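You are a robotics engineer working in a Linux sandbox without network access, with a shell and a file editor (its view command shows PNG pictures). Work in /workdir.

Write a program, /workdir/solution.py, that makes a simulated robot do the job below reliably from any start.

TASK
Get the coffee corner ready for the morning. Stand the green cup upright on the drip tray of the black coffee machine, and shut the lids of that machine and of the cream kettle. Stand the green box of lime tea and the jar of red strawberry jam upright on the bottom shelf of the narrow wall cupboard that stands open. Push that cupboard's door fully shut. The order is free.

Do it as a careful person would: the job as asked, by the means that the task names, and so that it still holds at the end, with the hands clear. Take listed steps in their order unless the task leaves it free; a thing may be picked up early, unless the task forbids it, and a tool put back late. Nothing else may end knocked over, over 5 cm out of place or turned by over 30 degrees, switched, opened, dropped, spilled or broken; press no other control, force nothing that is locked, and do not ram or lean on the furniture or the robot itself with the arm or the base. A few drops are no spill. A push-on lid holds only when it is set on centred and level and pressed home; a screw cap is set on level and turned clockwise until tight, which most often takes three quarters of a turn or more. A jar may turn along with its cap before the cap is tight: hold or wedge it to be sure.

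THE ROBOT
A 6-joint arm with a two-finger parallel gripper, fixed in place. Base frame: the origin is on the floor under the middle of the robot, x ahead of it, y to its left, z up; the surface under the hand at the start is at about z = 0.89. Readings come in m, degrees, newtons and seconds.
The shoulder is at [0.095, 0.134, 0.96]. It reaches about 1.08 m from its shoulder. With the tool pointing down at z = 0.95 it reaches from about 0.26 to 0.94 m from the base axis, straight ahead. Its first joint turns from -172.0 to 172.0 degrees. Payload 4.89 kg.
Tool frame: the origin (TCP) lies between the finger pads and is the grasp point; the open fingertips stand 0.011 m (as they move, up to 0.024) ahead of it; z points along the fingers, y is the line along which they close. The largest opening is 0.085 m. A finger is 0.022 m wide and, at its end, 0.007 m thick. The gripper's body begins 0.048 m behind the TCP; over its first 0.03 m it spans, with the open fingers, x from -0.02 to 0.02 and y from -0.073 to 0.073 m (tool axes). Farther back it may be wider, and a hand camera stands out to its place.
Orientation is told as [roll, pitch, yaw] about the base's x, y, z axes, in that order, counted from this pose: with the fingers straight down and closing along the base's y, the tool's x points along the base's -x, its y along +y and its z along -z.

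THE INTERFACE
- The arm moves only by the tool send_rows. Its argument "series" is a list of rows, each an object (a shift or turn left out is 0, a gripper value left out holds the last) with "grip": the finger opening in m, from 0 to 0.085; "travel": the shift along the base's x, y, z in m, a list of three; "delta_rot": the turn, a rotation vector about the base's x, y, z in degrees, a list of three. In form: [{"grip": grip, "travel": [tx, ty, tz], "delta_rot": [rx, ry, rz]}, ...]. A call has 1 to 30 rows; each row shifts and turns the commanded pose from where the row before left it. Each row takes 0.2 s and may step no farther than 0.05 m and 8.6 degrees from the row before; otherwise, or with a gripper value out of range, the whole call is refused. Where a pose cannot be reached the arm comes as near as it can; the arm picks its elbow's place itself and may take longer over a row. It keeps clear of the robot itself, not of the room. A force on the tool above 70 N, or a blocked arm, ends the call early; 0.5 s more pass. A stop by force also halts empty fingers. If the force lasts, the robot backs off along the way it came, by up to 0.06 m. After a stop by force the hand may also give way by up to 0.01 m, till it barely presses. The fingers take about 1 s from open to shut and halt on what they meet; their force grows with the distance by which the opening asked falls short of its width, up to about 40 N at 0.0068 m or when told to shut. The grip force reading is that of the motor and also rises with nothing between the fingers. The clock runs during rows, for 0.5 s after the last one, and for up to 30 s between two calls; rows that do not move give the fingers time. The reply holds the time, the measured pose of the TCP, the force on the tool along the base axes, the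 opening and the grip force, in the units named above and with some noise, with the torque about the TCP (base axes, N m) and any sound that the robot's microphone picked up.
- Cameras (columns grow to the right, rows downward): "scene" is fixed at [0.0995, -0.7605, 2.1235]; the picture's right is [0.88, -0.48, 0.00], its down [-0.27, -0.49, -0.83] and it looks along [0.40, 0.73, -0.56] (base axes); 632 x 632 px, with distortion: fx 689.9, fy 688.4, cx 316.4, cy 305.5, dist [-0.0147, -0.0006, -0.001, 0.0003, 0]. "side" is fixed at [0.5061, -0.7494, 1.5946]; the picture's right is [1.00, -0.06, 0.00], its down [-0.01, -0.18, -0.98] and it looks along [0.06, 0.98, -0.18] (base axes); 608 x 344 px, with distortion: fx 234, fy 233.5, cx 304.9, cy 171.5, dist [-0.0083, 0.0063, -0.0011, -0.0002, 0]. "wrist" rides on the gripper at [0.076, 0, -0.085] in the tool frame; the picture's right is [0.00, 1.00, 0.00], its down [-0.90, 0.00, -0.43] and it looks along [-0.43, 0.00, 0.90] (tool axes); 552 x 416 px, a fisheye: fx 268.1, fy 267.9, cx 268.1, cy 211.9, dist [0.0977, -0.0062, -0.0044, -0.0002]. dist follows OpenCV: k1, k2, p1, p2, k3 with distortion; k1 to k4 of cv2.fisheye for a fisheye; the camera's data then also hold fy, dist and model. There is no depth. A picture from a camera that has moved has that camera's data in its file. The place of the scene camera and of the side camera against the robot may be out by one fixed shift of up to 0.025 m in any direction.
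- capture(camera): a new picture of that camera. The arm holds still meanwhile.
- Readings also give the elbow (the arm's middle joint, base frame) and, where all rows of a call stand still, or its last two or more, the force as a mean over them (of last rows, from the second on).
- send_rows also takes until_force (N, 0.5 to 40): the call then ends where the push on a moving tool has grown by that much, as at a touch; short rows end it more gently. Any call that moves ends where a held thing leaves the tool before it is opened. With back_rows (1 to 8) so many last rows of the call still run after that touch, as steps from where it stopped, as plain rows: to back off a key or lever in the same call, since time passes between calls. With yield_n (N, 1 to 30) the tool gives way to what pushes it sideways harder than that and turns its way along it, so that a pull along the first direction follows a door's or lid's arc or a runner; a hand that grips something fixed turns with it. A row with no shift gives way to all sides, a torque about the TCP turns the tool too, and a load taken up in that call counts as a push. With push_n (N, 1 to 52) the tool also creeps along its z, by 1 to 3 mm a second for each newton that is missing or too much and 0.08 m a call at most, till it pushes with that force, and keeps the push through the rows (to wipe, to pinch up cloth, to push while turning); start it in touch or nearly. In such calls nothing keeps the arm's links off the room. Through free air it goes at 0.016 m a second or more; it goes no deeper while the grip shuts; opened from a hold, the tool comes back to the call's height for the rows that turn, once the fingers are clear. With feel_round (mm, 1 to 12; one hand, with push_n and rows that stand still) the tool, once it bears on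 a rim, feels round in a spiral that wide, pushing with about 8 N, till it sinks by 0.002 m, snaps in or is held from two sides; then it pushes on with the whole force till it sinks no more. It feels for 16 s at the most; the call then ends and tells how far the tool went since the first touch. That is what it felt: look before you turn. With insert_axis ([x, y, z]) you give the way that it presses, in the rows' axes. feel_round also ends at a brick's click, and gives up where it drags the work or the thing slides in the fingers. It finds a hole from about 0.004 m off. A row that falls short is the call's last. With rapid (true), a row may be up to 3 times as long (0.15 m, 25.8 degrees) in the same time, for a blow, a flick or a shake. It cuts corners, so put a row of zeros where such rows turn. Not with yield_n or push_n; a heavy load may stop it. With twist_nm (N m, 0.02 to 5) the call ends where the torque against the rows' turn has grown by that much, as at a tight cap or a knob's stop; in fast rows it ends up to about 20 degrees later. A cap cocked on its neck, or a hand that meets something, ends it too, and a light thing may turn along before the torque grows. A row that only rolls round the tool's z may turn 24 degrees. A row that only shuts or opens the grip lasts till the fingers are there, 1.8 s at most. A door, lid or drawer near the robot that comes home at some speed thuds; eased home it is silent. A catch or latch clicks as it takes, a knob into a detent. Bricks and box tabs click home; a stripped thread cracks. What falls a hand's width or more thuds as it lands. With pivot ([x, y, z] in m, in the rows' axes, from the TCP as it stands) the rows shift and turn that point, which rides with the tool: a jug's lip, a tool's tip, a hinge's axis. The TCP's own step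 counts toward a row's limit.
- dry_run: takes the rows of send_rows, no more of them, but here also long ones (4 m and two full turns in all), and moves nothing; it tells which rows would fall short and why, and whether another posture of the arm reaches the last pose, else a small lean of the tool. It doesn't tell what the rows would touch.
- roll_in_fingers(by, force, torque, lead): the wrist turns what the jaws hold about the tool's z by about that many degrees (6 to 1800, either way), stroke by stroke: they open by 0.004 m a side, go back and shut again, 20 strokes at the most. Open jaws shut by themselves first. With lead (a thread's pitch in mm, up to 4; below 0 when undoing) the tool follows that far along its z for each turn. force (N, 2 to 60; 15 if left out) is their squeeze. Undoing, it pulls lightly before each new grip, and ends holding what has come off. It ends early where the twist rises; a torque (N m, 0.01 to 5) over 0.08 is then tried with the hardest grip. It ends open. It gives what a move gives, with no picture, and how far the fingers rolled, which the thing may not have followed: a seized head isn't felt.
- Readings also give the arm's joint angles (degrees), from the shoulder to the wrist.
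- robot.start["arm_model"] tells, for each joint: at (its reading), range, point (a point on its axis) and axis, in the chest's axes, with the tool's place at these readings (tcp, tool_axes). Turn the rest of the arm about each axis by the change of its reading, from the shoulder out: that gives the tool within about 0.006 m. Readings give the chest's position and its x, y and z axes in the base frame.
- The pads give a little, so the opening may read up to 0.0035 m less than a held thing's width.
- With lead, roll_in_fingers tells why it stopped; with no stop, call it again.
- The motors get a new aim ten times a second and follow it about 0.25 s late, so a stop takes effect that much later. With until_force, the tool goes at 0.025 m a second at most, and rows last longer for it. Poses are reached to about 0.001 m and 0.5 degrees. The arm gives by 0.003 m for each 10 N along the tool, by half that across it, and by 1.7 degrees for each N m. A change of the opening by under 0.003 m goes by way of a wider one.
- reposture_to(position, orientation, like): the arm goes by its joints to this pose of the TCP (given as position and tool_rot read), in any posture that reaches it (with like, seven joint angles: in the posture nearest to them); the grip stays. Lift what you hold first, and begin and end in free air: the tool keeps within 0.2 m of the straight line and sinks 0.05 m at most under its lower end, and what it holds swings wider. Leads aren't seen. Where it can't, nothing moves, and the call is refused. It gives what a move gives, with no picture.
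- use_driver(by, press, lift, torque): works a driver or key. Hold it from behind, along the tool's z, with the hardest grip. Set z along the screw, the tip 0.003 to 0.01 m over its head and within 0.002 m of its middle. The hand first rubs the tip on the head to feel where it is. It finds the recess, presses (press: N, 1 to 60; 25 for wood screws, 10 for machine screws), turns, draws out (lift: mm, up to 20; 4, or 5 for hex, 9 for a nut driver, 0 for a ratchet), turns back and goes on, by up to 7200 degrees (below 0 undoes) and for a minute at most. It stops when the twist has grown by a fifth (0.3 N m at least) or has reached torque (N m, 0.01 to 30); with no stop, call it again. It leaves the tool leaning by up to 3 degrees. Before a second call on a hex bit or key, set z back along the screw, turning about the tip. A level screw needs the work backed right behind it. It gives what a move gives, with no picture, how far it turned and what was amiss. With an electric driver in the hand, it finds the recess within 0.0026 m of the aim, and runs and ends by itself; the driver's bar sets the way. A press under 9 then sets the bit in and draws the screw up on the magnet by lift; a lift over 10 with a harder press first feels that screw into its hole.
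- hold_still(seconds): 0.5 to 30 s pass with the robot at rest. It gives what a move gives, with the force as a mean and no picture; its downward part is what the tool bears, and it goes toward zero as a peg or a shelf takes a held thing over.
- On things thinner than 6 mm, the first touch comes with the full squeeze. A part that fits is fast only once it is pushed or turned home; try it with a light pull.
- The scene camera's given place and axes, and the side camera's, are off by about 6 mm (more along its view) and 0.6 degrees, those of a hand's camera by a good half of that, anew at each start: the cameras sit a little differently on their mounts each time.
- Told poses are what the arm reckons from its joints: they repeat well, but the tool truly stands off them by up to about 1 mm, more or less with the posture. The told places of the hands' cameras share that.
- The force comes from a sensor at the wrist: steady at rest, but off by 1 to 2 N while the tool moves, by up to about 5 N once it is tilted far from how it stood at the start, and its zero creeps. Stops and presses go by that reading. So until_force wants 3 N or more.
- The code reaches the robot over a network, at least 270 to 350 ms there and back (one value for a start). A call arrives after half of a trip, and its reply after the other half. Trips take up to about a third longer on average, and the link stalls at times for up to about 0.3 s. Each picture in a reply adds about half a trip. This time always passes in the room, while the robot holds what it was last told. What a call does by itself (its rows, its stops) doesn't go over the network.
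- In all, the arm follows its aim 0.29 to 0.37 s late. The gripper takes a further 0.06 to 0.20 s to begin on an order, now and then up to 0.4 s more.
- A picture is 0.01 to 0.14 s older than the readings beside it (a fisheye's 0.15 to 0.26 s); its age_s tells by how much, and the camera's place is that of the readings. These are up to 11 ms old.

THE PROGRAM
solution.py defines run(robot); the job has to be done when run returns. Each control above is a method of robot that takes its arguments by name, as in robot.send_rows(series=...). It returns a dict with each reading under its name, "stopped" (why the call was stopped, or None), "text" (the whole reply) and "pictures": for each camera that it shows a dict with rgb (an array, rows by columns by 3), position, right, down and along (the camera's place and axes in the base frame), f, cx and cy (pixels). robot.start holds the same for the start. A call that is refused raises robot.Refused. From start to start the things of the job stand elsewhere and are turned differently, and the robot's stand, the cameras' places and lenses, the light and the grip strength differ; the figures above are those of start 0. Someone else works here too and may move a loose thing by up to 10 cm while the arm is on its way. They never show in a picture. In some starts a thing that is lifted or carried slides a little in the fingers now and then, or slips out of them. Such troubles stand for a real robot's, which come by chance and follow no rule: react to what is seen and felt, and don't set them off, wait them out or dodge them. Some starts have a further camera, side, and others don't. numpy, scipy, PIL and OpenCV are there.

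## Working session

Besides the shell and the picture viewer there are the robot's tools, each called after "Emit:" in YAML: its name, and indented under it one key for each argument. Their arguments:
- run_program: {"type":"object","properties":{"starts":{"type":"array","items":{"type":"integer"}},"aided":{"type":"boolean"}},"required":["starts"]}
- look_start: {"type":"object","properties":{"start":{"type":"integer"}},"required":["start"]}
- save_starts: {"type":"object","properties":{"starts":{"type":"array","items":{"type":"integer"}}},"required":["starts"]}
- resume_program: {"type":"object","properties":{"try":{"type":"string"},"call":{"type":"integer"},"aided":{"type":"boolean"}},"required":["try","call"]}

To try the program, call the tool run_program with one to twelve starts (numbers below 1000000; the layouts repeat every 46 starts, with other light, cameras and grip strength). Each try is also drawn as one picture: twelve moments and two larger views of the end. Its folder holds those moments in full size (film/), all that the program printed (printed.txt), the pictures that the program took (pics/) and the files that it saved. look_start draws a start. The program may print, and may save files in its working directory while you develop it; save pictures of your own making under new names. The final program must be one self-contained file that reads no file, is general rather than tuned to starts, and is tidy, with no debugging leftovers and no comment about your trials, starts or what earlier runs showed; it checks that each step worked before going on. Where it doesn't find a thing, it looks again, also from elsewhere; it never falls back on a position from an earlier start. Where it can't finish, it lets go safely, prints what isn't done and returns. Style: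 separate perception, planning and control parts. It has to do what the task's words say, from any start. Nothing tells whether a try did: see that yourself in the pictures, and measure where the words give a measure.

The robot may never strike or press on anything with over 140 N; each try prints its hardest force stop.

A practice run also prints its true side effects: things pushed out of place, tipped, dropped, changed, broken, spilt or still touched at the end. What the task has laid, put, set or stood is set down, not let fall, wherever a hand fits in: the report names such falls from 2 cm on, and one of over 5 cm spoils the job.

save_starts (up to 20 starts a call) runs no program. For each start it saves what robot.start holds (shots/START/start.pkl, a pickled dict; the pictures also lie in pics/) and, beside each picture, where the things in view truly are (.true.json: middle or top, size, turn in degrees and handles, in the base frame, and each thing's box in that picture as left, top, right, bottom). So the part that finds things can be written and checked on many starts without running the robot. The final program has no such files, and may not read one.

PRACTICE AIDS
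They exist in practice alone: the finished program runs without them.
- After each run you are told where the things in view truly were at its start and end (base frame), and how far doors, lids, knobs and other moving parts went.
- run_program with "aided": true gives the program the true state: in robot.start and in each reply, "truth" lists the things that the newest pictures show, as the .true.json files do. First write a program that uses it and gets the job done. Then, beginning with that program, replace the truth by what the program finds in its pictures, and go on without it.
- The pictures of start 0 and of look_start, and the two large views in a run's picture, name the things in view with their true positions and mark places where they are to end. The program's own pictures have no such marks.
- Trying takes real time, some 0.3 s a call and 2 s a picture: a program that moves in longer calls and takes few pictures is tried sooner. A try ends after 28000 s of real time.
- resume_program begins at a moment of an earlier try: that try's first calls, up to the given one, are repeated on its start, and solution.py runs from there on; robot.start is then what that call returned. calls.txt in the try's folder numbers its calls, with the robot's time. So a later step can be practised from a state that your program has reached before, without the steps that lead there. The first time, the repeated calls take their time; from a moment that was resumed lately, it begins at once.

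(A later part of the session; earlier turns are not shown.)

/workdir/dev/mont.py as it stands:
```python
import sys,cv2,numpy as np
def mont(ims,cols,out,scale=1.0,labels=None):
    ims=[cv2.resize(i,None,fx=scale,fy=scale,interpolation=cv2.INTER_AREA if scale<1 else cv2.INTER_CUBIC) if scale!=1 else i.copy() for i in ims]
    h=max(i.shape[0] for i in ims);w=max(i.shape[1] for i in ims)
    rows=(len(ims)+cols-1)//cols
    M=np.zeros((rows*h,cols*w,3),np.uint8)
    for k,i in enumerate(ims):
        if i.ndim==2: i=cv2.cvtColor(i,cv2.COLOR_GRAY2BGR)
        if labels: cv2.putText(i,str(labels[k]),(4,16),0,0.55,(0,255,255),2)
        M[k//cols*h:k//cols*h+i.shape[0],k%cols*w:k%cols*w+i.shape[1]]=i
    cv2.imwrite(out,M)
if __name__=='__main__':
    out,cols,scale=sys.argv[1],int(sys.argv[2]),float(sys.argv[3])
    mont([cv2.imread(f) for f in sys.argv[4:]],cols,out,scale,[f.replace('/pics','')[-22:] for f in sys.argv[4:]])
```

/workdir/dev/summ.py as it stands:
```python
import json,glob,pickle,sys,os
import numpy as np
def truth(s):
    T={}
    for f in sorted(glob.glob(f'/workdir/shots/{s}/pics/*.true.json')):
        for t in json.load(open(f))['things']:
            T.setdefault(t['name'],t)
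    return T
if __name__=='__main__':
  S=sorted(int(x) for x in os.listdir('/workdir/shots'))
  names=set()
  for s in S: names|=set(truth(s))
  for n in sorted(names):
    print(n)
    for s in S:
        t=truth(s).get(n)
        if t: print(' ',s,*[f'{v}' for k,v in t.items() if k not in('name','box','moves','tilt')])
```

```bash
cd /workdir; grep -B7 -A8 "TRUTH lime" runs/027_start184/calls.log | cut -c1-200; grep -B12 -A14 "ANGLE cupboard door 30" runs/027_start184/calls.log | cut -c1-200; grep -c "TRUTH lime" runs/01[012]*/calls.log; grep -B2 -A3 "BIGERR" runs/027_start200/calls.log | cut -c1-220
```

```text
  #115 capture wrist pick_up>approach
   NOTICE box [-0.22  -0.189  0.89 ] y30 e2/-0d | jar [-0.145  0.091  1.497] y72 e6 | cup [-0.299  0.024  0.912] y-10 e5/-0d 1.6s
  #116 359.2 pick_up>approach 6r K=[-0.265 -0.215  0.994] h30 p30 F=[0.9, -1.9, -1.6] o=0.0853 g=0.1  
  #117 capture wrist pick_up>approach
   NOTICE box [-0.219 -0.189  0.89 ] y30 e3/-0d | jar [-0.145  0.091  1.497] y72 e6 | cup [-0.299  0.024  0.912] y-10 e5/-0d 1.8s
  #118 364.6 pick_up>approach 7r K=[-0.235 -0.197  0.974] h30 p30 F=[1.3, -1.3, -1.5] o=0.0853 g=0.1  
  #119 367.1 pick_up>grip_gently>grip 2r K=[-0.234 -0.197  0.974] h30 p30 F=[0.9, -2.0, -1.9] o=0.059 g=14.8  
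     TRUTH lime tea box moved [ 0.007 -0.001  0.   ] in hand [ 0.01  -0.     0.031] was [ 0.013 -0.001  0.025] tilt 0 foot 0.89
  #120 369.3 pick_up 6r K=[-0.235 -0.197  1.004] h30 p30 F=[2.2, -1.1, -2.2] o=0.059 g=14.3  
  #121 capture wrist pick_up>has_slid>has_slid
   HOLD tea box  [0. 0. 0.] 0.0  e3/-1d
  #122 374.9 set_down>line_up>go 17r K=[-0.26  -0.133  1.303] h60 p30 F=[1.5, -0.7, -1.7] o=0.059 g=10.8  
  #123 379.3 set_down>line_up>go 17r K=[-0.285 -0.068  1.6  ] h90 p30 F=[1.0, -1.2, -0.6] o=0.059 g=10.7  
  #124 capture wrist set_down>line_up>has_slid>has_slid
   HOLD tea box SLID [-0.001 -0.     0.008] 0.6  e5/-1d
  #125 382.6 set_down>line_up>go 6r K=[-0.285 -0.076  1.603] h90 p29 F=[1.2, -0.3, -1.0] o=0.059 g=10.6  
   ANGLE cupboard door 22 [22.4]
  #148 459.4 shut>push>grip 2r K=[-0.392 -0.211  1.382] h40 p-15 F=[1.5, -3.5, -2.3] o=0.0 g=29.2  
  #149 463.4 shut>push>go 15r K=[-0.222 -0.178  1.48 ] h83 p-25 F=[0.5, -3.3, -2.2] o=0.0 g=28.8  
  #150 466.9 shut>push 8r K=[-0.216 -0.133  1.501] h83 p-25 F=[0.1, -4.3, -2.0] o=0.0 g=28.6  
  #151 472.5 shut>push 12r K=[-0.24  -0.033  1.501] h90 p-25 F=[0.6, -3.7, -1.7] o=0.0 g=28.9  ['heard: click']
  #152 475.2 shut>push>feel 16r K=[-0.241 -0.025  1.501] h90 p-25 F=[-1.5, -5.9, -1.2] o=0.0 g=25.7 STOP stopped in row 9: the force on the tool changed by as much as was asked 
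  #153 477.2 shut>push 5r K=[-0.24  -0.043  1.501] h90 p-25 F=[0.8, -3.2, -1.7] o=0.0 g=28.7  
  #154 479.9 shut>push 8r K=[-0.239 -0.09   1.48 ] h90 p-25 F=[0.2, -3.1, -1.5] o=0.0 g=29.1  
  #155 482.5 shut>push>grip 2r K=[-0.239 -0.09   1.48 ] h90 p-25 F=[0.0, -3.1, -1.3] o=0.0853 g=0.1  
  #156 486.7 shut>inspect>inspect 15r K=[-0.392 -0.212  1.382] h40 p-15 F=[1.7, -3.2, -2.3] o=0.0853 g=0.2  
  #157 capture wrist shut>inspect>inspect
   NOTICE box [-0.286  0.095  1.497] y90 e5/-1d | jar [-0.145  0.091  1.497] y72 e6 | cup [-0.299  0.024  0.912] y-10 e5/-0d 0.1s
   ANGLE cupboard door 30 [-0.0]
  #158 490.1 shut>push>grip 2r K=[-0.392 -0.212  1.382] h40 p-15 F=[1.7, -3.7, -2.2] o=0.0 g=28.5  
  #159 494.2 shut>push>go 15r K=[-0.205 -0.202  1.469] h80 p-34 F=[0.5, -3.3, -1.7] o=0.0 g=28.6  
  #160 497.6 shut>push 8r K=[-0.198 -0.161  1.498] h81 p-35 F=[0.4, -4.7, -2.2] o=0.0 g=28.9  
  #161 504.6 shut>push 15r K=[-0.24  -0.032  1.501] h90 p-25 F=[0.4, -3.5, -1.8] o=0.0 g=28.4  
  #162 507.1 shut>push>feel 16r K=[-0.24  -0.025  1.501] h90 p-25 F=[-1.7, -6.0, -1.4] o=0.0 g=26.6 STOP stopped in row 8: the force on the tool changed by as much as was asked 
  #163 509.1 shut>push 5r K=[-0.24  -0.044  1.501] h90 p-25 F=[0.6, -3.7, -1.5] o=0.0 g=28.8  
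  #164 511.8 shut>push 8r K=[-0.24  -0.089  1.48 ] h90 p-25 F=[0.9, -3.2, -1.6] o=0.0 g=29.5  
  #165 514.3 shut>push>grip 2r K=[-0.24  -0.089  1.48 ] h90 p-25 F=[0.8, -3.3, -2.2] o=0.0853 g=0.0  
  #166 518.4 shut>inspect>inspect 15r K=[-0.392 -0.211  1.382] h40 p-15 F=[1.0, -3.2, -1.9] o=0.0853 g=0.1  
  #167 capture wrist shut>inspect>inspect
   NOTICE box [-0.286  0.095  1.497] y90 e5/-1d | jar [-0.145  0.091  1.497] y72 e6 | cup [-0.299  0.024  0.912] y-10 e5/-0d 0.1s
   ANGLE cupboard door 0 [-0.0]
PRINT The coffee corner is ready.
cpu 97
runs/010_start100/calls.log:0
runs/010_start102/calls.log:0
runs/010_start105/calls.log:0
runs/010_start107/calls.log:0
runs/010_start109/calls.log:0
runs/010_start93/calls.log:0
runs/010_start95/calls.log:0
runs/010_start96/calls.log:0
runs/010_start97/calls.log:0
runs/010_start99/calls.log:2
runs/011_start156/calls.log:0
runs/011_start159/calls.log:1
runs/011_start160/calls.log:0
runs/011_start161/calls.log:0
runs/011_start162/calls.log:1
runs/011_start163/calls.log:0
runs/011_start164/calls.log:0
runs/011_start99/calls.log:1
runs/012_start140/calls.log:1
runs/012_start149/calls.log:1
runs/012_start150/calls.log:1
runs/012_start154/calls.log:0
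runs/012_start165/calls.log:0
runs/012_start166/calls.log:1
runs/012_start167/calls.log:1
runs/012_start169/calls.log:0
runs/012_start170/calls.log:0
runs/012_start171/calls.log:0
  #69 226.5 pick_up>approach 6r K=[-0.538 -0.05   0.969] h-25 p35 F=[1.2, -1.5, -1.0] o=0.0851 g=0.0  
  #70 capture wrist pick_up>approach
   NOTICE box [-0.024 -0.095  0.89 ] y169 e31/40d BIGERR | jar [-0.145  0.091  1.497] y62 e1 | cup [-0.503 -0.066  0.89 ] y-63 e1/-1d 1.9s
  #71 231.8 pick_up>approach 7r K=[-0.508 -0.063  0.946] h-25 p35 F=[2.2, -0.5, -1.9] o=0.0851 g=0.0  
  #72 233.8 pick_up>grip 2r K=[-0.508 -0.063  0.946] h-25 p35 F=[2.0, -0.9, -1.7] o=0.0708 g=31.3  
  #73 236.0 pick_up 6r K=[-0.508 -0.063  0.976] h-25 p35 F=[1.8, -0.5, -4.2] o=0.0708 g=31.5  
--
  #82 261.3 set_down 13r K=[-0.352 -0.08   0.988] h64 p35 F=[5.2, -2.2, -0.8] o=0.0851 g=0.0  
  #83 capture wrist set_down
   NOTICE box [-0.024 -0.095  0.89 ] y169 e31/40d BIGERR | jar [-0.145  0.091  1.497] y62 e1 | cup [-0.3    0.024  0.912] y26 e1/-1d 0.8s
  #84 267.2 inspect>inspect 18r K=[-0.27  -0.318  1.175] h90 p58 F=[2.4, -1.6, -0.4] o=0.0851 g=0.0  
  #85 capture wrist inspect>inspect
   NOTICE box [-0.048 -0.115  0.89 ] y129 e1/0d | jar [-0.145  0.091  1.497] y62 e1 | cup [-0.3    0.024  0.912] y26 e1/-1d 2.2s
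```

```bash
cd /workdir; cat src/c4_locate.py; cat dev/show.py
```

```text
# ---- Finding the fixtures ------------------------------------------------------------

FINGERS_FROM_CAMERA = Frame((0, 0.03, 0.08))


def level_frames(base, xs, ys, yaws):
    return [base @ Frame.level(x, y, 0, yaw) for x, y, yaw in grid(xs, ys, yaws)]


def cell_middles(area, cell):
    return [np.arange(low + cell / 2, high + cell / 3, cell) for low, high in area]


def sure_frame(match, least_score, name):
    if match.score < least_score:
        raise Failed(f"the {name} was not found")
    return match.frame


def find_kitchen_roughly(views):
    frames = [Frame.level(0, 0, 0, yaw) @ Frame((0.55, 0.6, 0)) for yaw in range(-100, 50, 3)]
    return [match.frame for match in KITCHEN_OUTLINE.search(views, frames, square(0.5, 0.03), 2, count=5)]


def find_kitchen(views, guesses):
    """The kitchen's frame, within a few centimetres and degrees of one of the guesses."""
    frames = [frame for guess in guesses for frame in level_frames(guess, [0], [0], np.linspace(-3.6, 3.6, 7))]
    return sure_frame(KITCHEN_OUTLINE.search(views, frames, square(0.12, 0.007), 0.6)[0], 0.25, "kitchen")


def find_appliance(kitchen, name, views):
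    frames = level_frames(kitchen, *cell_middles(BACK_STRIP, 0.14), range(-40, 41, 20))
    return sure_frame(OUTLINES[name].search(views, frames, square(0.14, 0.014, kitchen.axes), 8)[0], 0.2, name)


def find_angle(scene, flap, views):
    angles = np.arange(0, flap.widest + 1)
    matches = [OUTLINES[flap].rate(views, scene.flap_frame(flap, angle)) for angle in angles]
    best = np.argmax([match.score for match in matches])
    sure_frame(matches[best], 0.15, flap.name)
    return angles[best]


def fit_together(views, outlines, frames):
    """Refines standing frames along with the hand camera's skew, a turn about the fingers that all views share."""
    units = np.array([(0.002, 0.002, 0, 0, 0, 0.6)] * len(frames) + [(0, 0, 0, 0.3, 0.3, 0.3)])
    frames, pivots = frames + [Frame()], frames + [FINGERS_FROM_CAMERA]
    scorers = [[outline.scorer([view], frame, ()) for view in views] for outline, frame in zip(outlines, frames)]

    def offsets_of(rows):
        offsets = np.zeros((len(rows), *units.shape))
        offsets[:, units > 0] = rows
        return (offsets * units).swapaxes(0, 1)

    def cost_and_slope(row, tolerance):
        steps, costs = 0.1 * np.eye(len(row)), 0
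        *offsets, skews = offsets_of(np.vstack([row, row + steps, row - steps]))
        for frame, offset, view_scorers in zip(frames, offsets, scorers):
            moved = Frame(*offset_frames(frame, offset, frame))
            for view, (scores, shown) in zip(views, view_scorers):
                costs = costs - shown * scores(*offset_frames(moved, -skews, view.frame @ FINGERS_FROM_CAMERA), tolerance)
        return costs[0], np.subtract(*costs[1:].reshape(2, -1)) / 0.2

    row = np.zeros(np.count_nonzero(units))
    for tolerance in (0.003, 0.001):
        row = minimize(cost_and_slope, row, (tolerance,), jac=True, options={"maxiter": 40}).x
    return [offset_frame(*arguments) for arguments in zip(frames, offsets_of(row[None])[:, 0], pivots)]


def find_fixtures(kitchen, views):
    """The scene without its loose things, and the hand camera's skew."""
    kitchen = find_kitchen(views, [kitchen])
    frames = [kitchen, find_appliance(kitchen, "brewer", views), find_appliance(kitchen, "kettle", views)]
    *frames, skew = fit_together(views, (KITCHEN_OUTLINE, OUTLINES["brewer"], OUTLINES["kettle"]), frames)
    scene, views = Scene(*frames), [view.corrected(skew) for view in views]
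    return replace(scene, angles={flap: find_angle(scene, flap, views) for flap in FLAPS}), skew


# ---- Finding the loose things --------------------------------------------------------

CELL, WELL_SHOWN = 0.08, 0.65
LEAST_MERIT = {BOX: 0.33, JAR: 0.29, CUP: 0.25}


def resting_places(scene):
    """Middles of the cells that cover the worktop, the bottom shelf and the drip tray."""
    cells = [grid(*cell_middles(area, CELL), [z]) for area, z in ((WORKTOP, COUNTER_Z), (SHELF, SHELF_Z))]
    return np.vstack([scene.kitchen(np.vstack(cells)), scene.brewer((0, 0, TRAY_Z))])


def standing_postures(kind):
    return level_frames(Frame(), [0], [0], [0] if kind.round else range(0, 180, 15))


def lying_postures(kind):
    """Frames of the thing on its side, with its middle over the origin."""
    rolls = [(0, kind.body.half[0])] + [(90, kind.body.half[1])] * (not kind.round)
    return [Frame.level(0, 0, z, yaw) @ Frame((-kind.height / 2, 0, 0), turn(Y, 90) @ turn(Z, roll))
            for roll, z in rolls for yaw in range(0, 360 if kind.round else 180, 15)]


def with_handle(view, frame, last):
    """The cup's frame turned so that its handle is where green shows beside the body, or else behind it."""
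    body = cv2.convexHull(view.project(frame(OUTLINES[CUP].parts[0].points * (1.1, 1.1, 1))).astype(np.int32))
    evidence = cv2.fillConvexPoly((view.colours.pale_green() - 0.3) * view.mask, body, 0)
    bow = np.radians(np.linspace(-100, 100, 24))
    bow = np.c_[0.046 + 0.023 * np.cos(bow), 0 * bow, 0.044 + 0.023 * np.sin(bow)]
    frames = level_frames(frame, [0], [0], range(0, 360, 4))
    ratings = view.sample(blurred(evidence, 1.5), view.project([option(bow) for option in frames])).mean(1)
    if last:
        ratings -= [0.15 * min(norm(option.axes[:, 0] - last.axes[:, 0]), 1) for option in frames]
    return frames[np.argmax(ratings)]


def nearest_twin(frame, last):
    """Of the box's frames that have the same outline, the one most like its last."""
    twins = [frame] + [frame @ Frame(BOX.height * Z, turn(X, 180))] * int(frame.tilt > 45)
    twins += [twin @ Frame.level(0, 0, 0, 180) for twin in twins]
    return min(twins, key=lambda twin: norm(twin.origin - last.origin) - 0.001 * twin.axes[:, 0] @ last.axes[:, 0])


def search_thing(scene, kind, view, places, postures):
    """The best match in these postures round these places that shows well and lies in nothing else."""
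    outline, solids = OUTLINES[kind], scene.solids(without=kind)
    inside = grid(*[np.linspace(-CELL, CELL, 7) / 2] * 2, (0.02, 0.05))
    places = places[view.sample(view.tone(outline.skin.tone), view.project(places[:, None] + inside)).mean(1) > 0.02]
    frames = [Frame(place) @ posture for place in places for posture in postures]
    matches = outline.search([view], frames, square(CELL, 0.008, scene.kitchen.axes), 6 * (len(postures) > 1), solids)
    matches = [match for match in matches if match.shown > WELL_SHOWN
               and min(solid.distance(match.frame(kind.body.frame.origin)) for solid in solids) > 0.022]
    return max(matches, key=lambda match: match.merit, default=Match(None, 0, 0))


def refit_thing(scene, kind, view, frame):
    """The match close to a frame. The fit may leave the surface a little, as the camera's place is not exact."""
    spread = (0.005, 0.005, 0.0008, 0, 0, 0 if kind.round and frame.tilt < 20 else 4)
    match = OUTLINES[kind].fit([view], frame, spread, scene.solids(without=kind), pull=0.025)
    return replace(match, frame=Frame((*match.frame.origin[:2], frame.origin[2]), match.frame.axes))


def share_in_sight(scene, kind, view):
    """How much of the thing's outline the view would show if it were at its last place."""
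    return OUTLINES[kind].rate([view], scene.things[kind], scene.solids(without=kind)).shown


def still_shows(scene, kind, view):
    return refit_thing(scene, kind, view, scene.things[kind]).merit >= LEAST_MERIT[kind]


def find_thing(scene, kind, view, lost):
    """The frame in which the view shows the thing at rest, or None. One that isn't lost is
    looked for near its last place only."""
    last, places, least = scene.things.get(kind), resting_places(scene), LEAST_MERIT[kind]
    match = refit_thing(scene, kind, view, last) if last else Match(None, 0, 0)
    if not lost:
        places = places[norm(places - last.origin) < 0.17]
    for postures, margin in [(standing_postures(kind), 1.15)] + [(lying_postures(kind), 1.25)] * lost:
        other = search_thing(scene, kind, view, places, postures)
        match = other if other.merit > margin * max(match.merit, least) else match
    if match.merit < least:
        return None
    if kind is CUP:
        return with_handle(view, match.frame, last)
    return nearest_twin(match.frame, last) if kind is BOX and last else match.frame


def find_held(kind, view, tool, hold):
    """The held thing's frame in the tool frame, or None. Between the pads it can only slide and swing."""
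    same, *slid = [OUTLINES[kind].fit([view], Frame(-slide * Z) @ tool @ hold, (0.004, 0.001, 0.004, 0, 3, 0),
                                      pivot=tool, pull=0.01) for slide in (0, 0.011, 0.022, 0.033)]
    match = max([replace(same, score=1.15 * same.score)] + slid, key=lambda match: match.score)
    return tool.inverse() @ match.frame if match.score > LEAST_MERIT[kind] else None


class Eyes:
    """Takes views. The open hand in the hand camera's pictures tells how that camera sits on its mount."""

    def __init__(self, robot, arm):
        self.robot, self.arm, self.mount, self.skew = robot, arm, Match(Frame(), 0.4, 1), Frame()

    def _picture(self, camera):
        return self.robot.capture(camera=camera)["pictures"][camera]

    def room_views(self):
        return [View(self._picture(camera)) for camera in self.robot.start["pictures"] if camera != "wrist"]

    def hand_view(self):
        picture, tool = self._picture("wrist"), self.arm.frame
        if self.mount.score < 0.75 and self.arm.opening > OPEN - 0.001:
            view = View(picture)
            hand = OPEN_HAND.fit([view], tool, (0.003, 0.003, 0.006, 0, 0, 0), pivot=view.frame)
            if hand.score > self.mount.score:
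                self.mount = replace(hand, frame=view.frame.inverse() @ tool @ hand.frame.inverse() @ view.frame)
        view = View(picture, [tool(cloud) for cloud in hand_clouds(self.arm.opening)], self.mount.frame)
        return view.corrected(self.skew)


from common import *
# usage: show.py run:n,n,n ...   red = truth, green = belief after the picture
ims=[];labs=[]
for a in sys.argv[1:]:
    run,ns=a.split(':');L=[e for e in read_log(run)];sc=true_scene(int(run.split('start')[1]))
    for i,e in enumerate(L):
        sc=truth_at(e,sc)
        if str(e['n']) in ns.split(','):
            nx=L[min(i+1,len(L)-1)];b=believed(nx);v=logview(e)
            if nx['state']['held'] and e['state']['held']: b.things[BYNAME[nx['state']['held']]]=reading_frame(e['reading'])@Frame(*nx['state']['hold'])
            v.rgb=v.rgb.copy();im=overlay(v,[],1.5)[::-1,::-1].copy()
            for s_,c in ((sc,(0,0,255)),(b,(0,255,0))):
                for k,f in s_.things.items():
                    for part in OUTLINES[k].parts:
                        p,d=part.trace(f.local(v.frame.origin),OUTLINES[k].spacing*1.5)
                        for u in (v.project(f(p))+.5)*1.5-.5: cv2.circle(im,(int(u[0]*16),int(u[1]*16)),12,c,-1,cv2.LINE_AA,4)
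            ims.append(im[::-1,::-1][:,100:-100].copy());labs.append(f"{run} {e['n']}")
mont(ims,3,'/tmp/m.png',1.0,labs)
```

```bash
cd /workdir; sed -n 135,461p src/d_plan.py
```

```text
            if free(way[i - 1], corner) and free(corner, way[i + 1]):
                way[i:i + 1] = [] if share == 1 else [corner]
    return way


# ---- Picking and placing -------------------------------------------------------------

STAND_OFF, LIFT, HOVER = 0.075, 0.03, 0.013
SIDE_PITCHES = {BOX: (18, 21, 24, 27, 30), JAR: (21, 23, 25, 27, 30), CUP: (30, 35, 40, 45)}
STEEP_PITCHES = (90, 70, 55)
SYMMETRY = {BOX: 180, JAR: 30, CUP: 360}       # a turn after which the thing stands as before


@dataclass
class Spot:
    """A place for a thing's foot, and how far before it the thing is lined up on the level."""
    point: np.ndarray
    headings: np.ndarray
    run_in: float
    bonus: float = 0.0


@dataclass
class Transfer:
    kind: Kind
    grasp: np.ndarray
    spot: Spot
    room: float


def grasp_width(kind, hold):
    """The width between the jaws of a thing whose frame in the tool frame is `hold`."""
    return 2 * kind.body.rounding if kind.round else 2 * kind.body.half[np.argmax(np.abs(hold.axes[1]))]


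def standing_grasp(kind, frame, heading, pitch):
    """Jaws on the flanks, as deep as the palm allows."""
    cos, sin = np.cos(np.radians(pitch)), np.sin(np.radians(pitch))
    if kind.round:
        short, height = 0.004 * cos, kind.height - (0.029 if kind is JAR else 0.022)
    else:
        short, height = 0.018 * cos, kind.height - 0.024 - 0.016 * cos ** 2
    return shifted(np.r_[frame.origin, heading, pitch], up=height, away=short + 0.004 * sin * cos)


def standing_grasps(kind, frame, pitches):
    headings = np.arange(0, 360, 10) if kind.round else frame.yaw + np.array([0, 180])
    return [standing_grasp(kind, frame, heading, pitch) for heading, pitch in grid(headings, pitches)]


def lying_grasps(kind, frame):
    """Grasps from which a quarter turn about the jaws' line stands the thing up."""
    point = frame((0, 0, kind.height - 0.03))
    point[2] += 0.003 if kind.round else 0.012
    return [np.r_[point, bearing(frame.axes[:, 2]), pitch] for pitch in (125, 135, 145)]


def set_down_pose(hold, point, heading):
    """The pose that stands the held thing upright on a point."""
    up = hold.axes[:, 2]
    return pose_with(hold.origin, point, heading, np.degrees(np.arctan2(-up[2], -up[0])))


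def settled(kind, frame, level):
    """The frame in which a thing that is let go comes to rest, standing or lying, at this level."""
    up = frame.axes[2]
    rest = Z if frame.tilt < 45 else up * (1, 1, 0)
    axes = frame.axes @ Rotation.align_vectors(up, rest)[0].as_matrix()
    return Frame((*frame.origin[:2], level - (kind.hull @ axes[2]).min()), axes)


def way_in(final, spot):
    """Line-up pose and hovering pose before a set-down."""
    return [shifted(final, up=HOVER + (0.006 if spot.run_in else 0.025), away=spot.run_in), shifted(final, up=HOVER)]


def way_out(final, spot):
    if spot.run_in:
        return [final, shifted(final, up=0.012, away=0.05), shifted(final, up=0.02, away=spot.run_in)]
    return [final, shifted(final, back=STAND_OFF / 2), shifted(final, back=STAND_OFF)]


def grasp_rooms(scene, kind, grasps):
    """The room to reach each grasp and to lift from it. One like two that failed counts as a last resort."""
    space = Space(scene.solids(without=kind) + placed(kind.handle, scene.things[kind]))
    ways = [[shifted(grasp, back=back) for back in np.linspace(0, STAND_OFF, 4)] + [shifted(grasp, up=LIFT)]
            for grasp in grasps]
    failures = [sum(norm(wrap(grasp - other) * POSE_SCALE * (3, 3, 3, 1, 1)) < 0.1 for other in scene.failed_grasps)
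                for grasp in grasps]
    return np.minimum(space.room(np.array(ways)).min(1), np.where(np.array(failures) < 2, np.inf, LEAST_ROOM))


def best_set_down(scene, kind, hold, spots):
    """The spot and heading that leave the most room."""
    solids = scene.solids(without=kind)
    options = [(spot, heading, set_down_pose(hold, spot.point, heading)) for spot in spots for heading in spot.headings]
    loaded = Space(solids, grasp_width(kind, hold), hold(kind.hull[kind.hull[:, 2] > 0]))
    rooms = np.minimum(
        loaded.room(np.array([np.linspace(*way_in(final, spot), 4) for spot, _, final in options])).min(1),
        Space(solids).room(np.array([way_out(final, spot) for spot, _, final in options])).min(1))
    best = np.argmax(np.minimum(rooms, AMPLE_ROOM) + 0.01 * rooms + [spot.bonus for spot, _, _ in options])
    return options[best][0], options[best][1], rooms[best]


def grasp_merits(grasps, rooms):
    """Room counts up to a point; beyond it, grasps that point away from the robot are better."""
    grasps = np.array(grasps)
    return np.minimum(rooms, AMPLE_ROOM) - 3e-5 * np.abs(wrap(grasps[:, 3] - bearing(grasps)))


def best_transfer(scene, kind, grasps, spots):
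    """The grasp and set-down whose tighter end has the most room, or None."""
    best, best_merit, set_downs = None, -np.inf, {}
    rooms = grasp_rooms(scene, kind, grasps)
    merits = grasp_merits(grasps, rooms)
    for i in [i for i in np.argsort(-merits) if rooms[i] >= LEAST_ROOM][:30]:
        hold = tool_frame(grasps[i]).inverse() @ scene.things[kind]
        key = i if kind.handle else grasps[i][4]
        if key not in set_downs:
            set_downs[key] = best_set_down(scene, kind, hold, spots)
        spot, _, room = set_downs[key]
        merit = min(room, rooms[i], AMPLE_ROOM) + 0.3 * (merits[i] + min(room, AMPLE_ROOM))
        if room >= LEAST_ROOM and merit > best_merit:
            best, best_merit = Transfer(kind, grasps[i], spot, min(room, rooms[i])), merit
    return best


def is_home(scene, kind):
    """Whether the thing stands upright where the job wants it."""
    frame = scene.things.get(kind)
    if frame is None or frame.tilt > 8:
        return False
    if kind is CUP:
        return norm(scene.brewer.local(frame.origin) - (0, 0, TRAY_Z)) < 0.018
    x, y, z = scene.kitchen.local(frame(kind.hull)).T
    return abs(z.min() - SHELF_Z) < 0.01 and y.min() > 0.03 and -0.39 < x.min() and x.max() < 0


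def home_spots(scene, kind):
    if kind is CUP:
        return [Spot(scene.brewer((0, 0, TRAY_Z)), scene.brewer.yaw + np.arange(10, 140, 10), 0.11)]
    first = not any(is_home(scene, other) for other in (BOX, JAR) if other is not kind)
    xs = (-0.175, -0.16, -0.145) if first else (-0.295, -0.285, -0.27, -0.25, -0.2, -0.15, -0.11)
    depth = 0.055 + kind.body.half[0]
    headings = scene.kitchen.yaw + np.arange(55, 105, 7)
    return [Spot(scene.kitchen((x, depth, SHELF_Z)), headings, 0.145, 0.2 * (x - xs[0]) * first) for x in xs]


def counter_points(scene):
    return scene.kitchen(grid(np.arange(-0.52, -0.05, 0.05), (-0.19, -0.14, -0.09), [COUNTER_Z]))


def counter_spots(scene, near):
    return [Spot(point, np.arange(0, 360, 30), 0, -0.02 * norm(point - near)) for point in counter_points(scene)]


def plan_home(scene, kind):
    frame = scene.things[kind]
    if frame.tilt > 20:
        return None
    return best_transfer(scene, kind, standing_grasps(kind, frame, SIDE_PITCHES[kind]), home_spots(scene, kind))


def restand_transfer(scene, kind, grasps, rooms, target):
    """The first roomy transfer, else the roomiest, that stands the thing in the target frame."""
    options = []
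    for grasp, room in zip(grasps, rooms):
        hold = tool_frame(grasp).inverse() @ scene.things[kind]
        twist = (tool_frame(set_down_pose(hold, target.origin, 0)) @ hold).yaw
        spot = Spot(target.origin, target.yaw - twist + np.arange(0, 360, SYMMETRY[kind]), 0)
        options.append(Transfer(kind, grasp, spot, min(room, best_set_down(scene, kind, hold, [spot])[2])))
        if options[-1].room >= min(room, AMPLE_ROOM):
            break
    return max(options, key=lambda option: option.room)


def plan_restand(scene, kind):
    """A move to another place and turn on the counter, from where the thing can be taken home."""
    frame = scene.things[kind]
    grasps = np.array(lying_grasps(kind, frame) if frame.tilt > 20 else standing_grasps(kind, frame, STEEP_PITCHES))
    rooms = grasp_rooms(scene, kind, grasps)
    order = [i for i in np.argsort(-grasp_merits(grasps, rooms)) if rooms[i] >= LEAST_ROOM][:8]
    others = scene.solids(without=kind)[1:]
    targets = [Frame.level(*point, scene.kitchen.yaw + yaw)
               for point in counter_points(scene) for yaw in range(0, SYMMETRY[kind], 30)]
    targets = [t for t in targets if order and min(solid.distance(t(kind.hull)).min() for solid in others) > 0.025]
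    targets.sort(key=lambda t: norm(t.origin - frame.origin) + 0.0005 * abs(wrap(t.yaw - frame.yaw, SYMMETRY[kind])))
    best = None
    for target in targets[:20] + targets[20::7]:
        move = restand_transfer(scene, kind, grasps[order], rooms[order], target)
        onward = move.room > (best.room if best else 0) and plan_home(scene.with_thing(kind, target), kind)
        if onward and move.room >= LEAST_ROOM and (best is None or onward.room > best.room):
            best = replace(move, room=min(move.room, onward.room))
            if best.room >= min(FAIR_ROOM + 0.002, rooms[order[0]]):
                break
    return best


def plan_next_move(scene, kinds):
    """The next transfer for these things: straight home where there is fair room for that."""
    direct = [plan for plan in (plan_home(scene, kind) for kind in kinds) if plan]
    fair = [plan for plan in direct if plan.room >= FAIR_ROOM]
    if fair:
        return fair[0]
    best = max(direct, key=lambda plan: plan.room, default=None)
    for kind in kinds:
        plan = plan_restand(scene, kind)
        if plan and (best is None or plan.room > best.room + 0.003):
            return plan
    return best


def follow(scene, plan, before, most_shift):
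    """The plan adjusted to a closer estimate of the thing's frame, or None if it no longer holds."""
    kind, now = plan.kind, scene.things[plan.kind]
    axis = 2 if now.tilt > 20 else 0
    twist = 0 if kind.round and now.tilt < 20 else wrap(bearing(now.axes[:, axis]) - bearing(before.axes[:, axis]))
    if norm(now.origin - before.origin) > most_shift or abs(twist) > 15:
        return None
    grasp = np.r_[now.origin + turn(Z, twist) @ (plan.grasp[:3] - before.origin), plan.grasp[3] + twist, plan.grasp[4]]
    return best_transfer(scene, kind, [grasp], [plan.spot])


# ---- Looking -------------------------------------------------------------------------

CLEAR_SIGHT = np.array([-0.14, 0, 0.99])        # the hand camera's line of sight past the fingers


@dataclass
class Look:
    """A target in the kitchen frame, and the heading, pitch and distance from which it is best seen."""
    target: tuple
    heading: float
    pitch: float
    distance: float


AT_COUNTER = Look((-0.27, -0.17, 0.9), 90, 58, 0.4)
FROM_ABOVE = Look((-0.27, -0.15, 0.89), 85, 80, 0.39)
FROM_LEFT = Look((-0.3, -0.14, 0.9), 20, 55, 0.38)
FROM_RIGHT = Look((-0.35, -0.14, 0.9), 150, 60, 0.34)
AT_APPLIANCES = Look((-0.2, 0.08, 1.06), 90, 35, 0.42)
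ALONG_APPLIANCES = Look((-0.25, 0.08, 1.1), 35, 30, 0.38)
AT_DOOR = Look((-0.2, -0.05, 1.42), 40, -15, 0.34)
AT_SHELF = Look((-0.22, 0.09, 1.53), 80, 20, 0.3)
SURVEY = (AT_COUNTER, FROM_ABOVE, AT_APPLIANCES, ALONG_APPLIANCES, AT_DOOR)
OVERVIEWS = (AT_COUNTER, FROM_ABOVE, FROM_RIGHT)
SEARCH = (FROM_ABOVE, FROM_LEFT, FROM_RIGHT, AT_APPLIANCES, AT_SHELF, AT_COUNTER)


def plan_look(space, kitchen, look, start):
    """A route to a pose with room from which the hand camera sees the target nearly as wished."""
    changes = grid(range(-70, 71, 10), range(-30, 31, 10), (-0.08, -0.04, 0, 0.04, 0.08))
    changes = changes[np.argsort(norm(changes * (1, 1.3, 300)))]
    poses = np.array([pose_with(HAND_CAMERA + distance * CLEAR_SIGHT, kitchen(look.target), heading, pitch)
                      for heading, pitch, distance in changes + (kitchen.yaw + look.heading, look.pitch, look.distance)])
    routes = (space.route(start, pose) for pose in poses[space.room(poses) >= AMPLE_ROOM][:9:4])
    return next(filter(None, routes), None)


def plan_retreat(space, start):
    """A pose a little up or back from the start, by the roomiest straight way."""
    ways = ((0.1, 0), (0.09, 0.04), (0.06, 0.08), (0.015, 0.1), (0.02, 0.04), (0, 0))
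    ends = [shifted(start, up=up, away=away) for up, away in ways]
    rooms = np.minimum(space.room(np.linspace(start, ends, 9)[1:]), FAIR_ROOM)
    return ends[np.argmax(rooms.min(0) + 0.1 * rooms.mean(0))]


# ---- Shutting flaps ------------------------------------------------------------------

@dataclass
class Stroke:
    """How the fingers push a flap: their opening, how far they reach in to it, and for each of two
    angles the fingertips' spot in its frame and the headings and pitches to try."""
    opening: float
    reach_in: float
    angles: tuple
    spots: tuple
    headings: tuple
    pitches: tuple


STROKES = {
    BREWER_LID: [Stroke(0.0, 0.015, (75, 0), ((0.163, 0.03, 0), (0.125, 0.03, 0)),
                        ((70, 80, 90),) * 2, ((18, 21, 24), (45, 55)))],
    KETTLE_LID: [Stroke(0.05, 0.04, (75, 0), ((0.07, 0.01, 0),) * 2, ((82, 90), (90,)), ((35, 45), (50, 60)))],
    # The fingertips first swing the door round from below its lower edge, then push on its face.
    DOOR: [Stroke(0.0, 0.06, (90, 20), ((0.28, 0, 0.012), (0.22, 0, 0.012)),
                  (range(10, 61, 10), range(50, 101, 10)), ((-65, -60, -55), (-60, -55, -50))),
           Stroke(0.0, 0.05, (31, 0), ((0.24, 0, 0.03),) * 2, ((80, 90, 100), (60, 70, 80, 90)), ((-35, -25),) * 2)],
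}
START_GAP, PRESS_GAP = 0.018, 0.008


def plan_stroke(scene, flap):
    """The next stroke, and its poses from a stand-off round the flap's arc to just short of its end."""
    angle = scene.angles[flap]
    stroke = next((stroke for stroke in STROKES[flap] if angle > stroke.angles[1] + 11), STROKES[flap][-1])
    options = grid(stroke.headings[0], stroke.pitches[0], stroke.headings[1], stroke.pitches[1])
    options[:, ::2] += getattr(scene, flap.owner).yaw
    space = Space(scene.solids(without=flap), stroke.opening)
    tip = (0.011 + finger_advance(stroke.opening)) * Z

    def bearing_on(angle, gap):
        """Poses whose fingers stand off the flap by the gap, and the room that they leave."""
        share = np.interp(angle, stroke.angles[::-1], (0, 1))
        frame = scene.flap_frame(flap, angle)
        spot = frame(np.array([share, 1 - share]) @ stroke.spots)
        poses = np.array([pose_with(tip, spot, *(share * o[:2] + (1 - share) * o[2:])) for o in options])
        for _ in range(8):
            gaps = np.min([s.distance(space.hand_points(poses)) for s in placed(flap.solids, frame)], 0) - space.hand[:, 3]
            poses[:, :3] += np.outer(gap - gaps[:, :8].min(1), frame.axes[:, 1])
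        only_fingers_bear = Space(placed(flap.solids, frame), stroke.opening).room(poses) > gap / 2 - 0.003
        return poses, np.where(only_fingers_bear, space.room(poses), 0)

    arc = np.linspace(angle, stroke.angles[1], 2 + int(abs(angle - stroke.angles[1]) / 6))
    steps = [bearing_on(angle, START_GAP)] + [bearing_on(a, 0) for a in arc[1:-1]] + [bearing_on(arc[-1], PRESS_GAP)]
    stand_offs = np.array([shifted(pose, back=stroke.reach_in) for pose in steps[0][0]])
    steps.insert(0, (stand_offs, space.room(stand_offs)))
    ways, rooms = np.stack([poses for poses, _ in steps], 1), np.min([room for _, room in steps], 0)
    travel = np.array([np.abs(np.diff(solve_arm(way)[0], axis=0)).sum() for way in ways])
    best = np.argmax(np.minimum(rooms, AMPLE_ROOM + 0.008) - 1e-5 * travel)
    if rooms[best] < LEAST_ROOM:
        raise Failed("there is no room for the hand")
    return stroke, ways[best]
```

```bash
cd /workdir; cat dev/common.py; cat src/c3_models.py; ls runs/027_start184/pics | tail -5
```

```text
import sys,os,json,glob,time,pickle
sys.path.insert(0,'/workdir/dev')
from summ import truth
from mont import mont
src=''.join(open(f).read() for f in sorted(glob.glob('/workdir/src/*.py')))
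if open('/workdir/dev/_all.py').read()!=src: open('/workdir/dev/_all.py','w').write(src)
from _all import *
import _all
np.set_printoptions(precision=3,suppress=True,linewidth=200)
NAMES={CUP:'coffee cup',JAR:'jam jar',BOX:'lime tea box'}
def true_scene(s):
    T=truth(s%46)
    a=T['coffee brewer cup tray']['yaw']+6
    K=Frame.level(*T['narrow wall cupboard door']['pivot'][:2],0,a)
    sc=Scene(K,K@Frame.level(-0.301,0.023,0,-6),K@Frame.level(-0.106,0.087,0,-10)@Frame((0,0.059,0)),{BREWER_LID:75,KETTLE_LID:75,DOOR:90})
    for k,n in NAMES.items():
        sc.things[k]=Frame.level(*T[n]['centre'][:2],COUNTER_Z,T[n]['yaw'])@Frame((-0.0195*(k is CUP),0,0))
    return sc

def read_log(run):
    out=[];pics=[p for p in sorted(glob.glob(f'/workdir/runs/{run}/pics/*.png')) if '/000_' not in p]
    with open(f'/workdir/runs/{run}/log.pkl','rb') as f:
        while True:
            try: e=pickle.load(f)
            except EOFError: return out
            e['run']=run;e['pic']['rgb']=cv2.imdecode(e['pic']['rgb'],1) if e['pic']['rgb'] is not None else cv2.imread(pics[len(out)])[...,::-1].copy();out.append(e)
def reading_frame(r):
    return Frame(r["position"], Rotation.from_euler("xyz", r["tool_rot"], degrees=True).as_matrix() @ np.diag([-1.,1,-1]))
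MOUNTS=pickle.load(open('/workdir/dev/mounts2.pkl','rb'))
def sift_corr(run):
    x=MOUNTS[run];return Frame(x[:3],Rotation.from_rotvec(x[3:6]).as_matrix())
def mkview(e,corr=Frame(),mask=True):
    f=reading_frame(e['reading'])
    v=View(e['pic'],[f(c) for c in hand_clouds(e['reading']['opening'])] if mask and e['cam']=='wrist' else (),corr if e['cam']=='wrist' else Frame());v.rgb=e['pic']['rgb'];return v
def truth_at(e,sc):
    sc=replace(sc,things=dict(sc.things),angles=dict(sc.angles))
    for t in e['truth'] or []:
        for k,n in NAMES.items():
            if t['name']==n: sc.things[k]=Frame.level(*t['centre'],t['yaw'])@Frame((-0.0195*(k is CUP),0,-k.height/2))
        for f,n in zip(FLAPS,('coffee brewer lid','kettle lid','narrow wall cupboard door')):
            if t['name']==n: sc.angles[f]=t['now']
    return sc
def overlay(v,items,scale=2,crop=None,gamma=0.65):
    im=(255*(v.rgb[...,::-1]/255.)**gamma).astype(np.uint8);im[v.mask==0]=im[v.mask==0]*0.8+(40,0,0)
    im=cv2.resize(im,None,fx=scale,fy=scale,interpolation=cv2.INTER_CUBIC);allp=[]
    for k,(o,f) in enumerate(items):
        for part in o.parts:
            p,d=part.trace(f.local(v.frame.origin),o.spacing)
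            uv=(v.project(f(p))+.5)*scale-.5;allp.append(uv)
            for u in uv: cv2.circle(im,(int(u[0]*16),int(u[1]*16)),12,[(0,0,255),(0,255,0),(255,0,255),(0,255,255),(255,255,0)][k%5],-1,cv2.LINE_AA,4)
    if crop:
        c=np.vstack(allp);c=(c.min(0)+c.max(0))/2
        im=cv2.warpAffine(im,np.float32([[1,0,round(crop[0]/2-c[0])],[0,1,round(crop[1]/2-c[1])]]),crop)
    return im[::-1,::-1].copy() if v.fisheye else im
_P=pickle.load(open('/workdir/shots/0/start.pkl','rb'))
_FV=mkview(dict(pic=_P['pictures']['wrist'],cam='wrist',reading=_P));_FC=reading_frame(_P).inverse()@_FV.frame
def fake_view(pose):
    import copy;v=copy.copy(_FV);v.frame=tool_frame(pose)@_FC;return v

BYNAME={k.name:k for k in KINDS+FLAPS}
def believed(e):
    st=e['state'];F=lambda x:x and Frame(*x)
    return Scene(F(st['kitchen']),F(st['brewer']),F(st['kettle']),{BYNAME[n]:a for n,a in st['angles'].items()},{BYNAME[n]:F(f) for n,f in st['things'].items()})
def logview(e): return mkview(e,Frame(*e['state']['mount']) if 'state' in e else sift_corr(e['run']))
# ---- What things look like -----------------------------------------------------------

def mirrored(*points):
    """An edge of the black hand, given in millimetres, and its mirror image in y."""
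    points = np.array(points) / 1000
    return [line(*points, tone=Colours.black), line(*points[::-1] * (1, -1, 1), tone=Colours.black)]


def lid_outline(profile, middles, length):
    """A black lid in its flap frame, cut off at the given distance from the hinge."""
    return Outline([Part(np.minimum(turned(profile, ys=middles).points[:, [1, 2, 0]], length), Colours.black)], 0.006)


def skin(radius, top, tone):
    return turned([(radius, z) for z in np.linspace(0.012, top, 5)], tone)


OPEN_HAND = Outline(
    mirrored((13.5, -70, -62.3), (13.5, -72.7, -39.6), (13.5, -71.8, -36.7), (13.5, -69.3, -34.6), (13.5, -65.7, -34.2))
    + mirrored((7, -65.4, -31.2), (7, -60.6, -29.3))
    + mirrored((7.5, -55.9, -20.7), (7.5, -55.9, 1.2))
    + mirrored((8, -41.7, 10.1), (-8, -41.8, 9.4), (-11, -43, 6.4), (-11, -43, -23.5))
    + mirrored((19.5, -30, -47.5), (19.5, -21, -58))
    + mirrored((14.5, -13.9, -49.5), (14.5, -7.8, -49.7)), 0.002, tolerance=0.001)

KITCHEN_OUTLINE = Outline([
    line((-1.1, -0.3, 0.882), (0.5, -0.3, 0.882)),                                  # counter's edge
    *[line((x, -0.29, COUNTER_Z), (x, 0.1, COUNTER_Z)) for x in (-0.401, -0.391)],  # its joint
    line((-0.9, -0.23, 0.895), (-0.6, -0.23, 0.895), (-0.6, 0.29, 0.895)),          # draining board
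    line((-0.9, -0.182, 0.895), (-0.6, -0.182, 0.895)),
    *[Part(grid((-half, half), (-half, half), [0]) + (0.141, y, 0.905))             # pan supports of the hob
      for y in (-0.105, 0.143) for half in (0.098, 0.106)],
    line((-0.398, 0.02, 1.48), (0, 0.02, 1.48)),                                    # cupboard's front
    line((-0.382, 0.02, 2), (-0.382, 0.02, SHELF_Z), (-0.014, 0.02, SHELF_Z)),
    *[line((-0.38, 0.04, z), (-0.014, 0.04, z)) for z in (1.703, 1.72)],
    line((-0.4, 0, 2), (-0.4, 0, 1.481), (-0.8, 0, 1.481), tone=Colours.wood),      # neighbouring door
], 0.02, tolerance=0.001)

OUTLINES = {
    "brewer": Outline([
        turned([(0.074, 0.89), (0.076, 0.907)], Colours.black, (0.015, 0.165)),     # foot
        turned([(0.0525, 0.911)]),                                                  # drip tray
        turned([(0.054, 1.0755), (0.0595, 1.157)], Colours.black, (0.0455, 0.071)),  # head
        *[Part(ring(0.0095, -0.0065, 16, x, 1.1255)[:, [0, 2, 1]]) for x in (-0.0265, 0.0265)],  # buttons
    ], 0.008, tolerance=0.001),
    "kettle": Outline([
        turned([(0.086, 0.89), (0.089, 0.916)], Colours.black),                     # base
        turned([(0.078, 0.9225), (0.0595, 1.0945)], Colours.cream),                 # body
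        turned([(0.0105, 0.968), (0.0105, 1.076)], Colours.black, (-0.122,)),       # handle
    ], 0.008, tolerance=0.001),
    BREWER_LID: lid_outline([(0.0585, -0.002), (0.0535, 0.0235), (0.0345, 0.0355)], (0.056, 0.0865), 0.145),
    KETTLE_LID: lid_outline([(0.0585, 0), (0.03, 0.005)], (0.059,), 0.102),
    DOOR: Outline([
        Part(grid((0, 0.395), (-0.018, 0), (0, 0.71)), Colours.wood),
        Part(grid((0, 0.395), (-0.018, 0), [0])),                                   # underside
        Part(grid((0.077, 0.328), [-0.002], (0.066, 0.64))),                        # panel
    ], 0.015),
    BOX: Outline([
        Part(grid((-0.039, 0.039), (-0.0297, 0.0297), (-0.001, 0.119)), Colours.deep_green),
        Part(grid((-0.039, 0.039), (-0.0297, 0.0297), [0.119])),                    # top
    ], 0.004, skin(0.028, 0.115, Colours.deep_green), (block((-0.039, 0.039), (-0.029, 0.029), (0, 0.119)),)),
    JAR: Outline([
        turned([(0.031, 0), (0.0352, 0.008), (0.0352, 0.071), (0.031, 0.08)]),      # glass
        turned([(0.026, 0.006), (0.031, 0.014), (0.0315, 0.067)], Colours.jam),
        turned([(0.032, 0.081), (0.032, 0.0925)], Colours.black),                   # lid
        *[turned([(0.032, z)]) for z in (0.081, 0.0925)],                           # its rims
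    ], 0.004, skin(0.03, 0.062, Colours.jam), (post(0, 0, 0.032, (0.081, 0.0925)), post(0, 0, 0.03, (0.07, 0.09)))),
    CUP: Outline([
        turned([(0.031, 0), (0.034, 0.004), (0.035, 0.078)], Colours.pale_green),
        turned([(0.034, 0.078)]),                                                   # mouth
    ], 0.003, skin(0.034, 0.07, Colours.pale_green), (post(0, 0, 0.034, (0.004, 0.078)),)),
}
180_wrist.png
191_wrist.json
191_wrist.png
203_wrist.json
203_wrist.png
```

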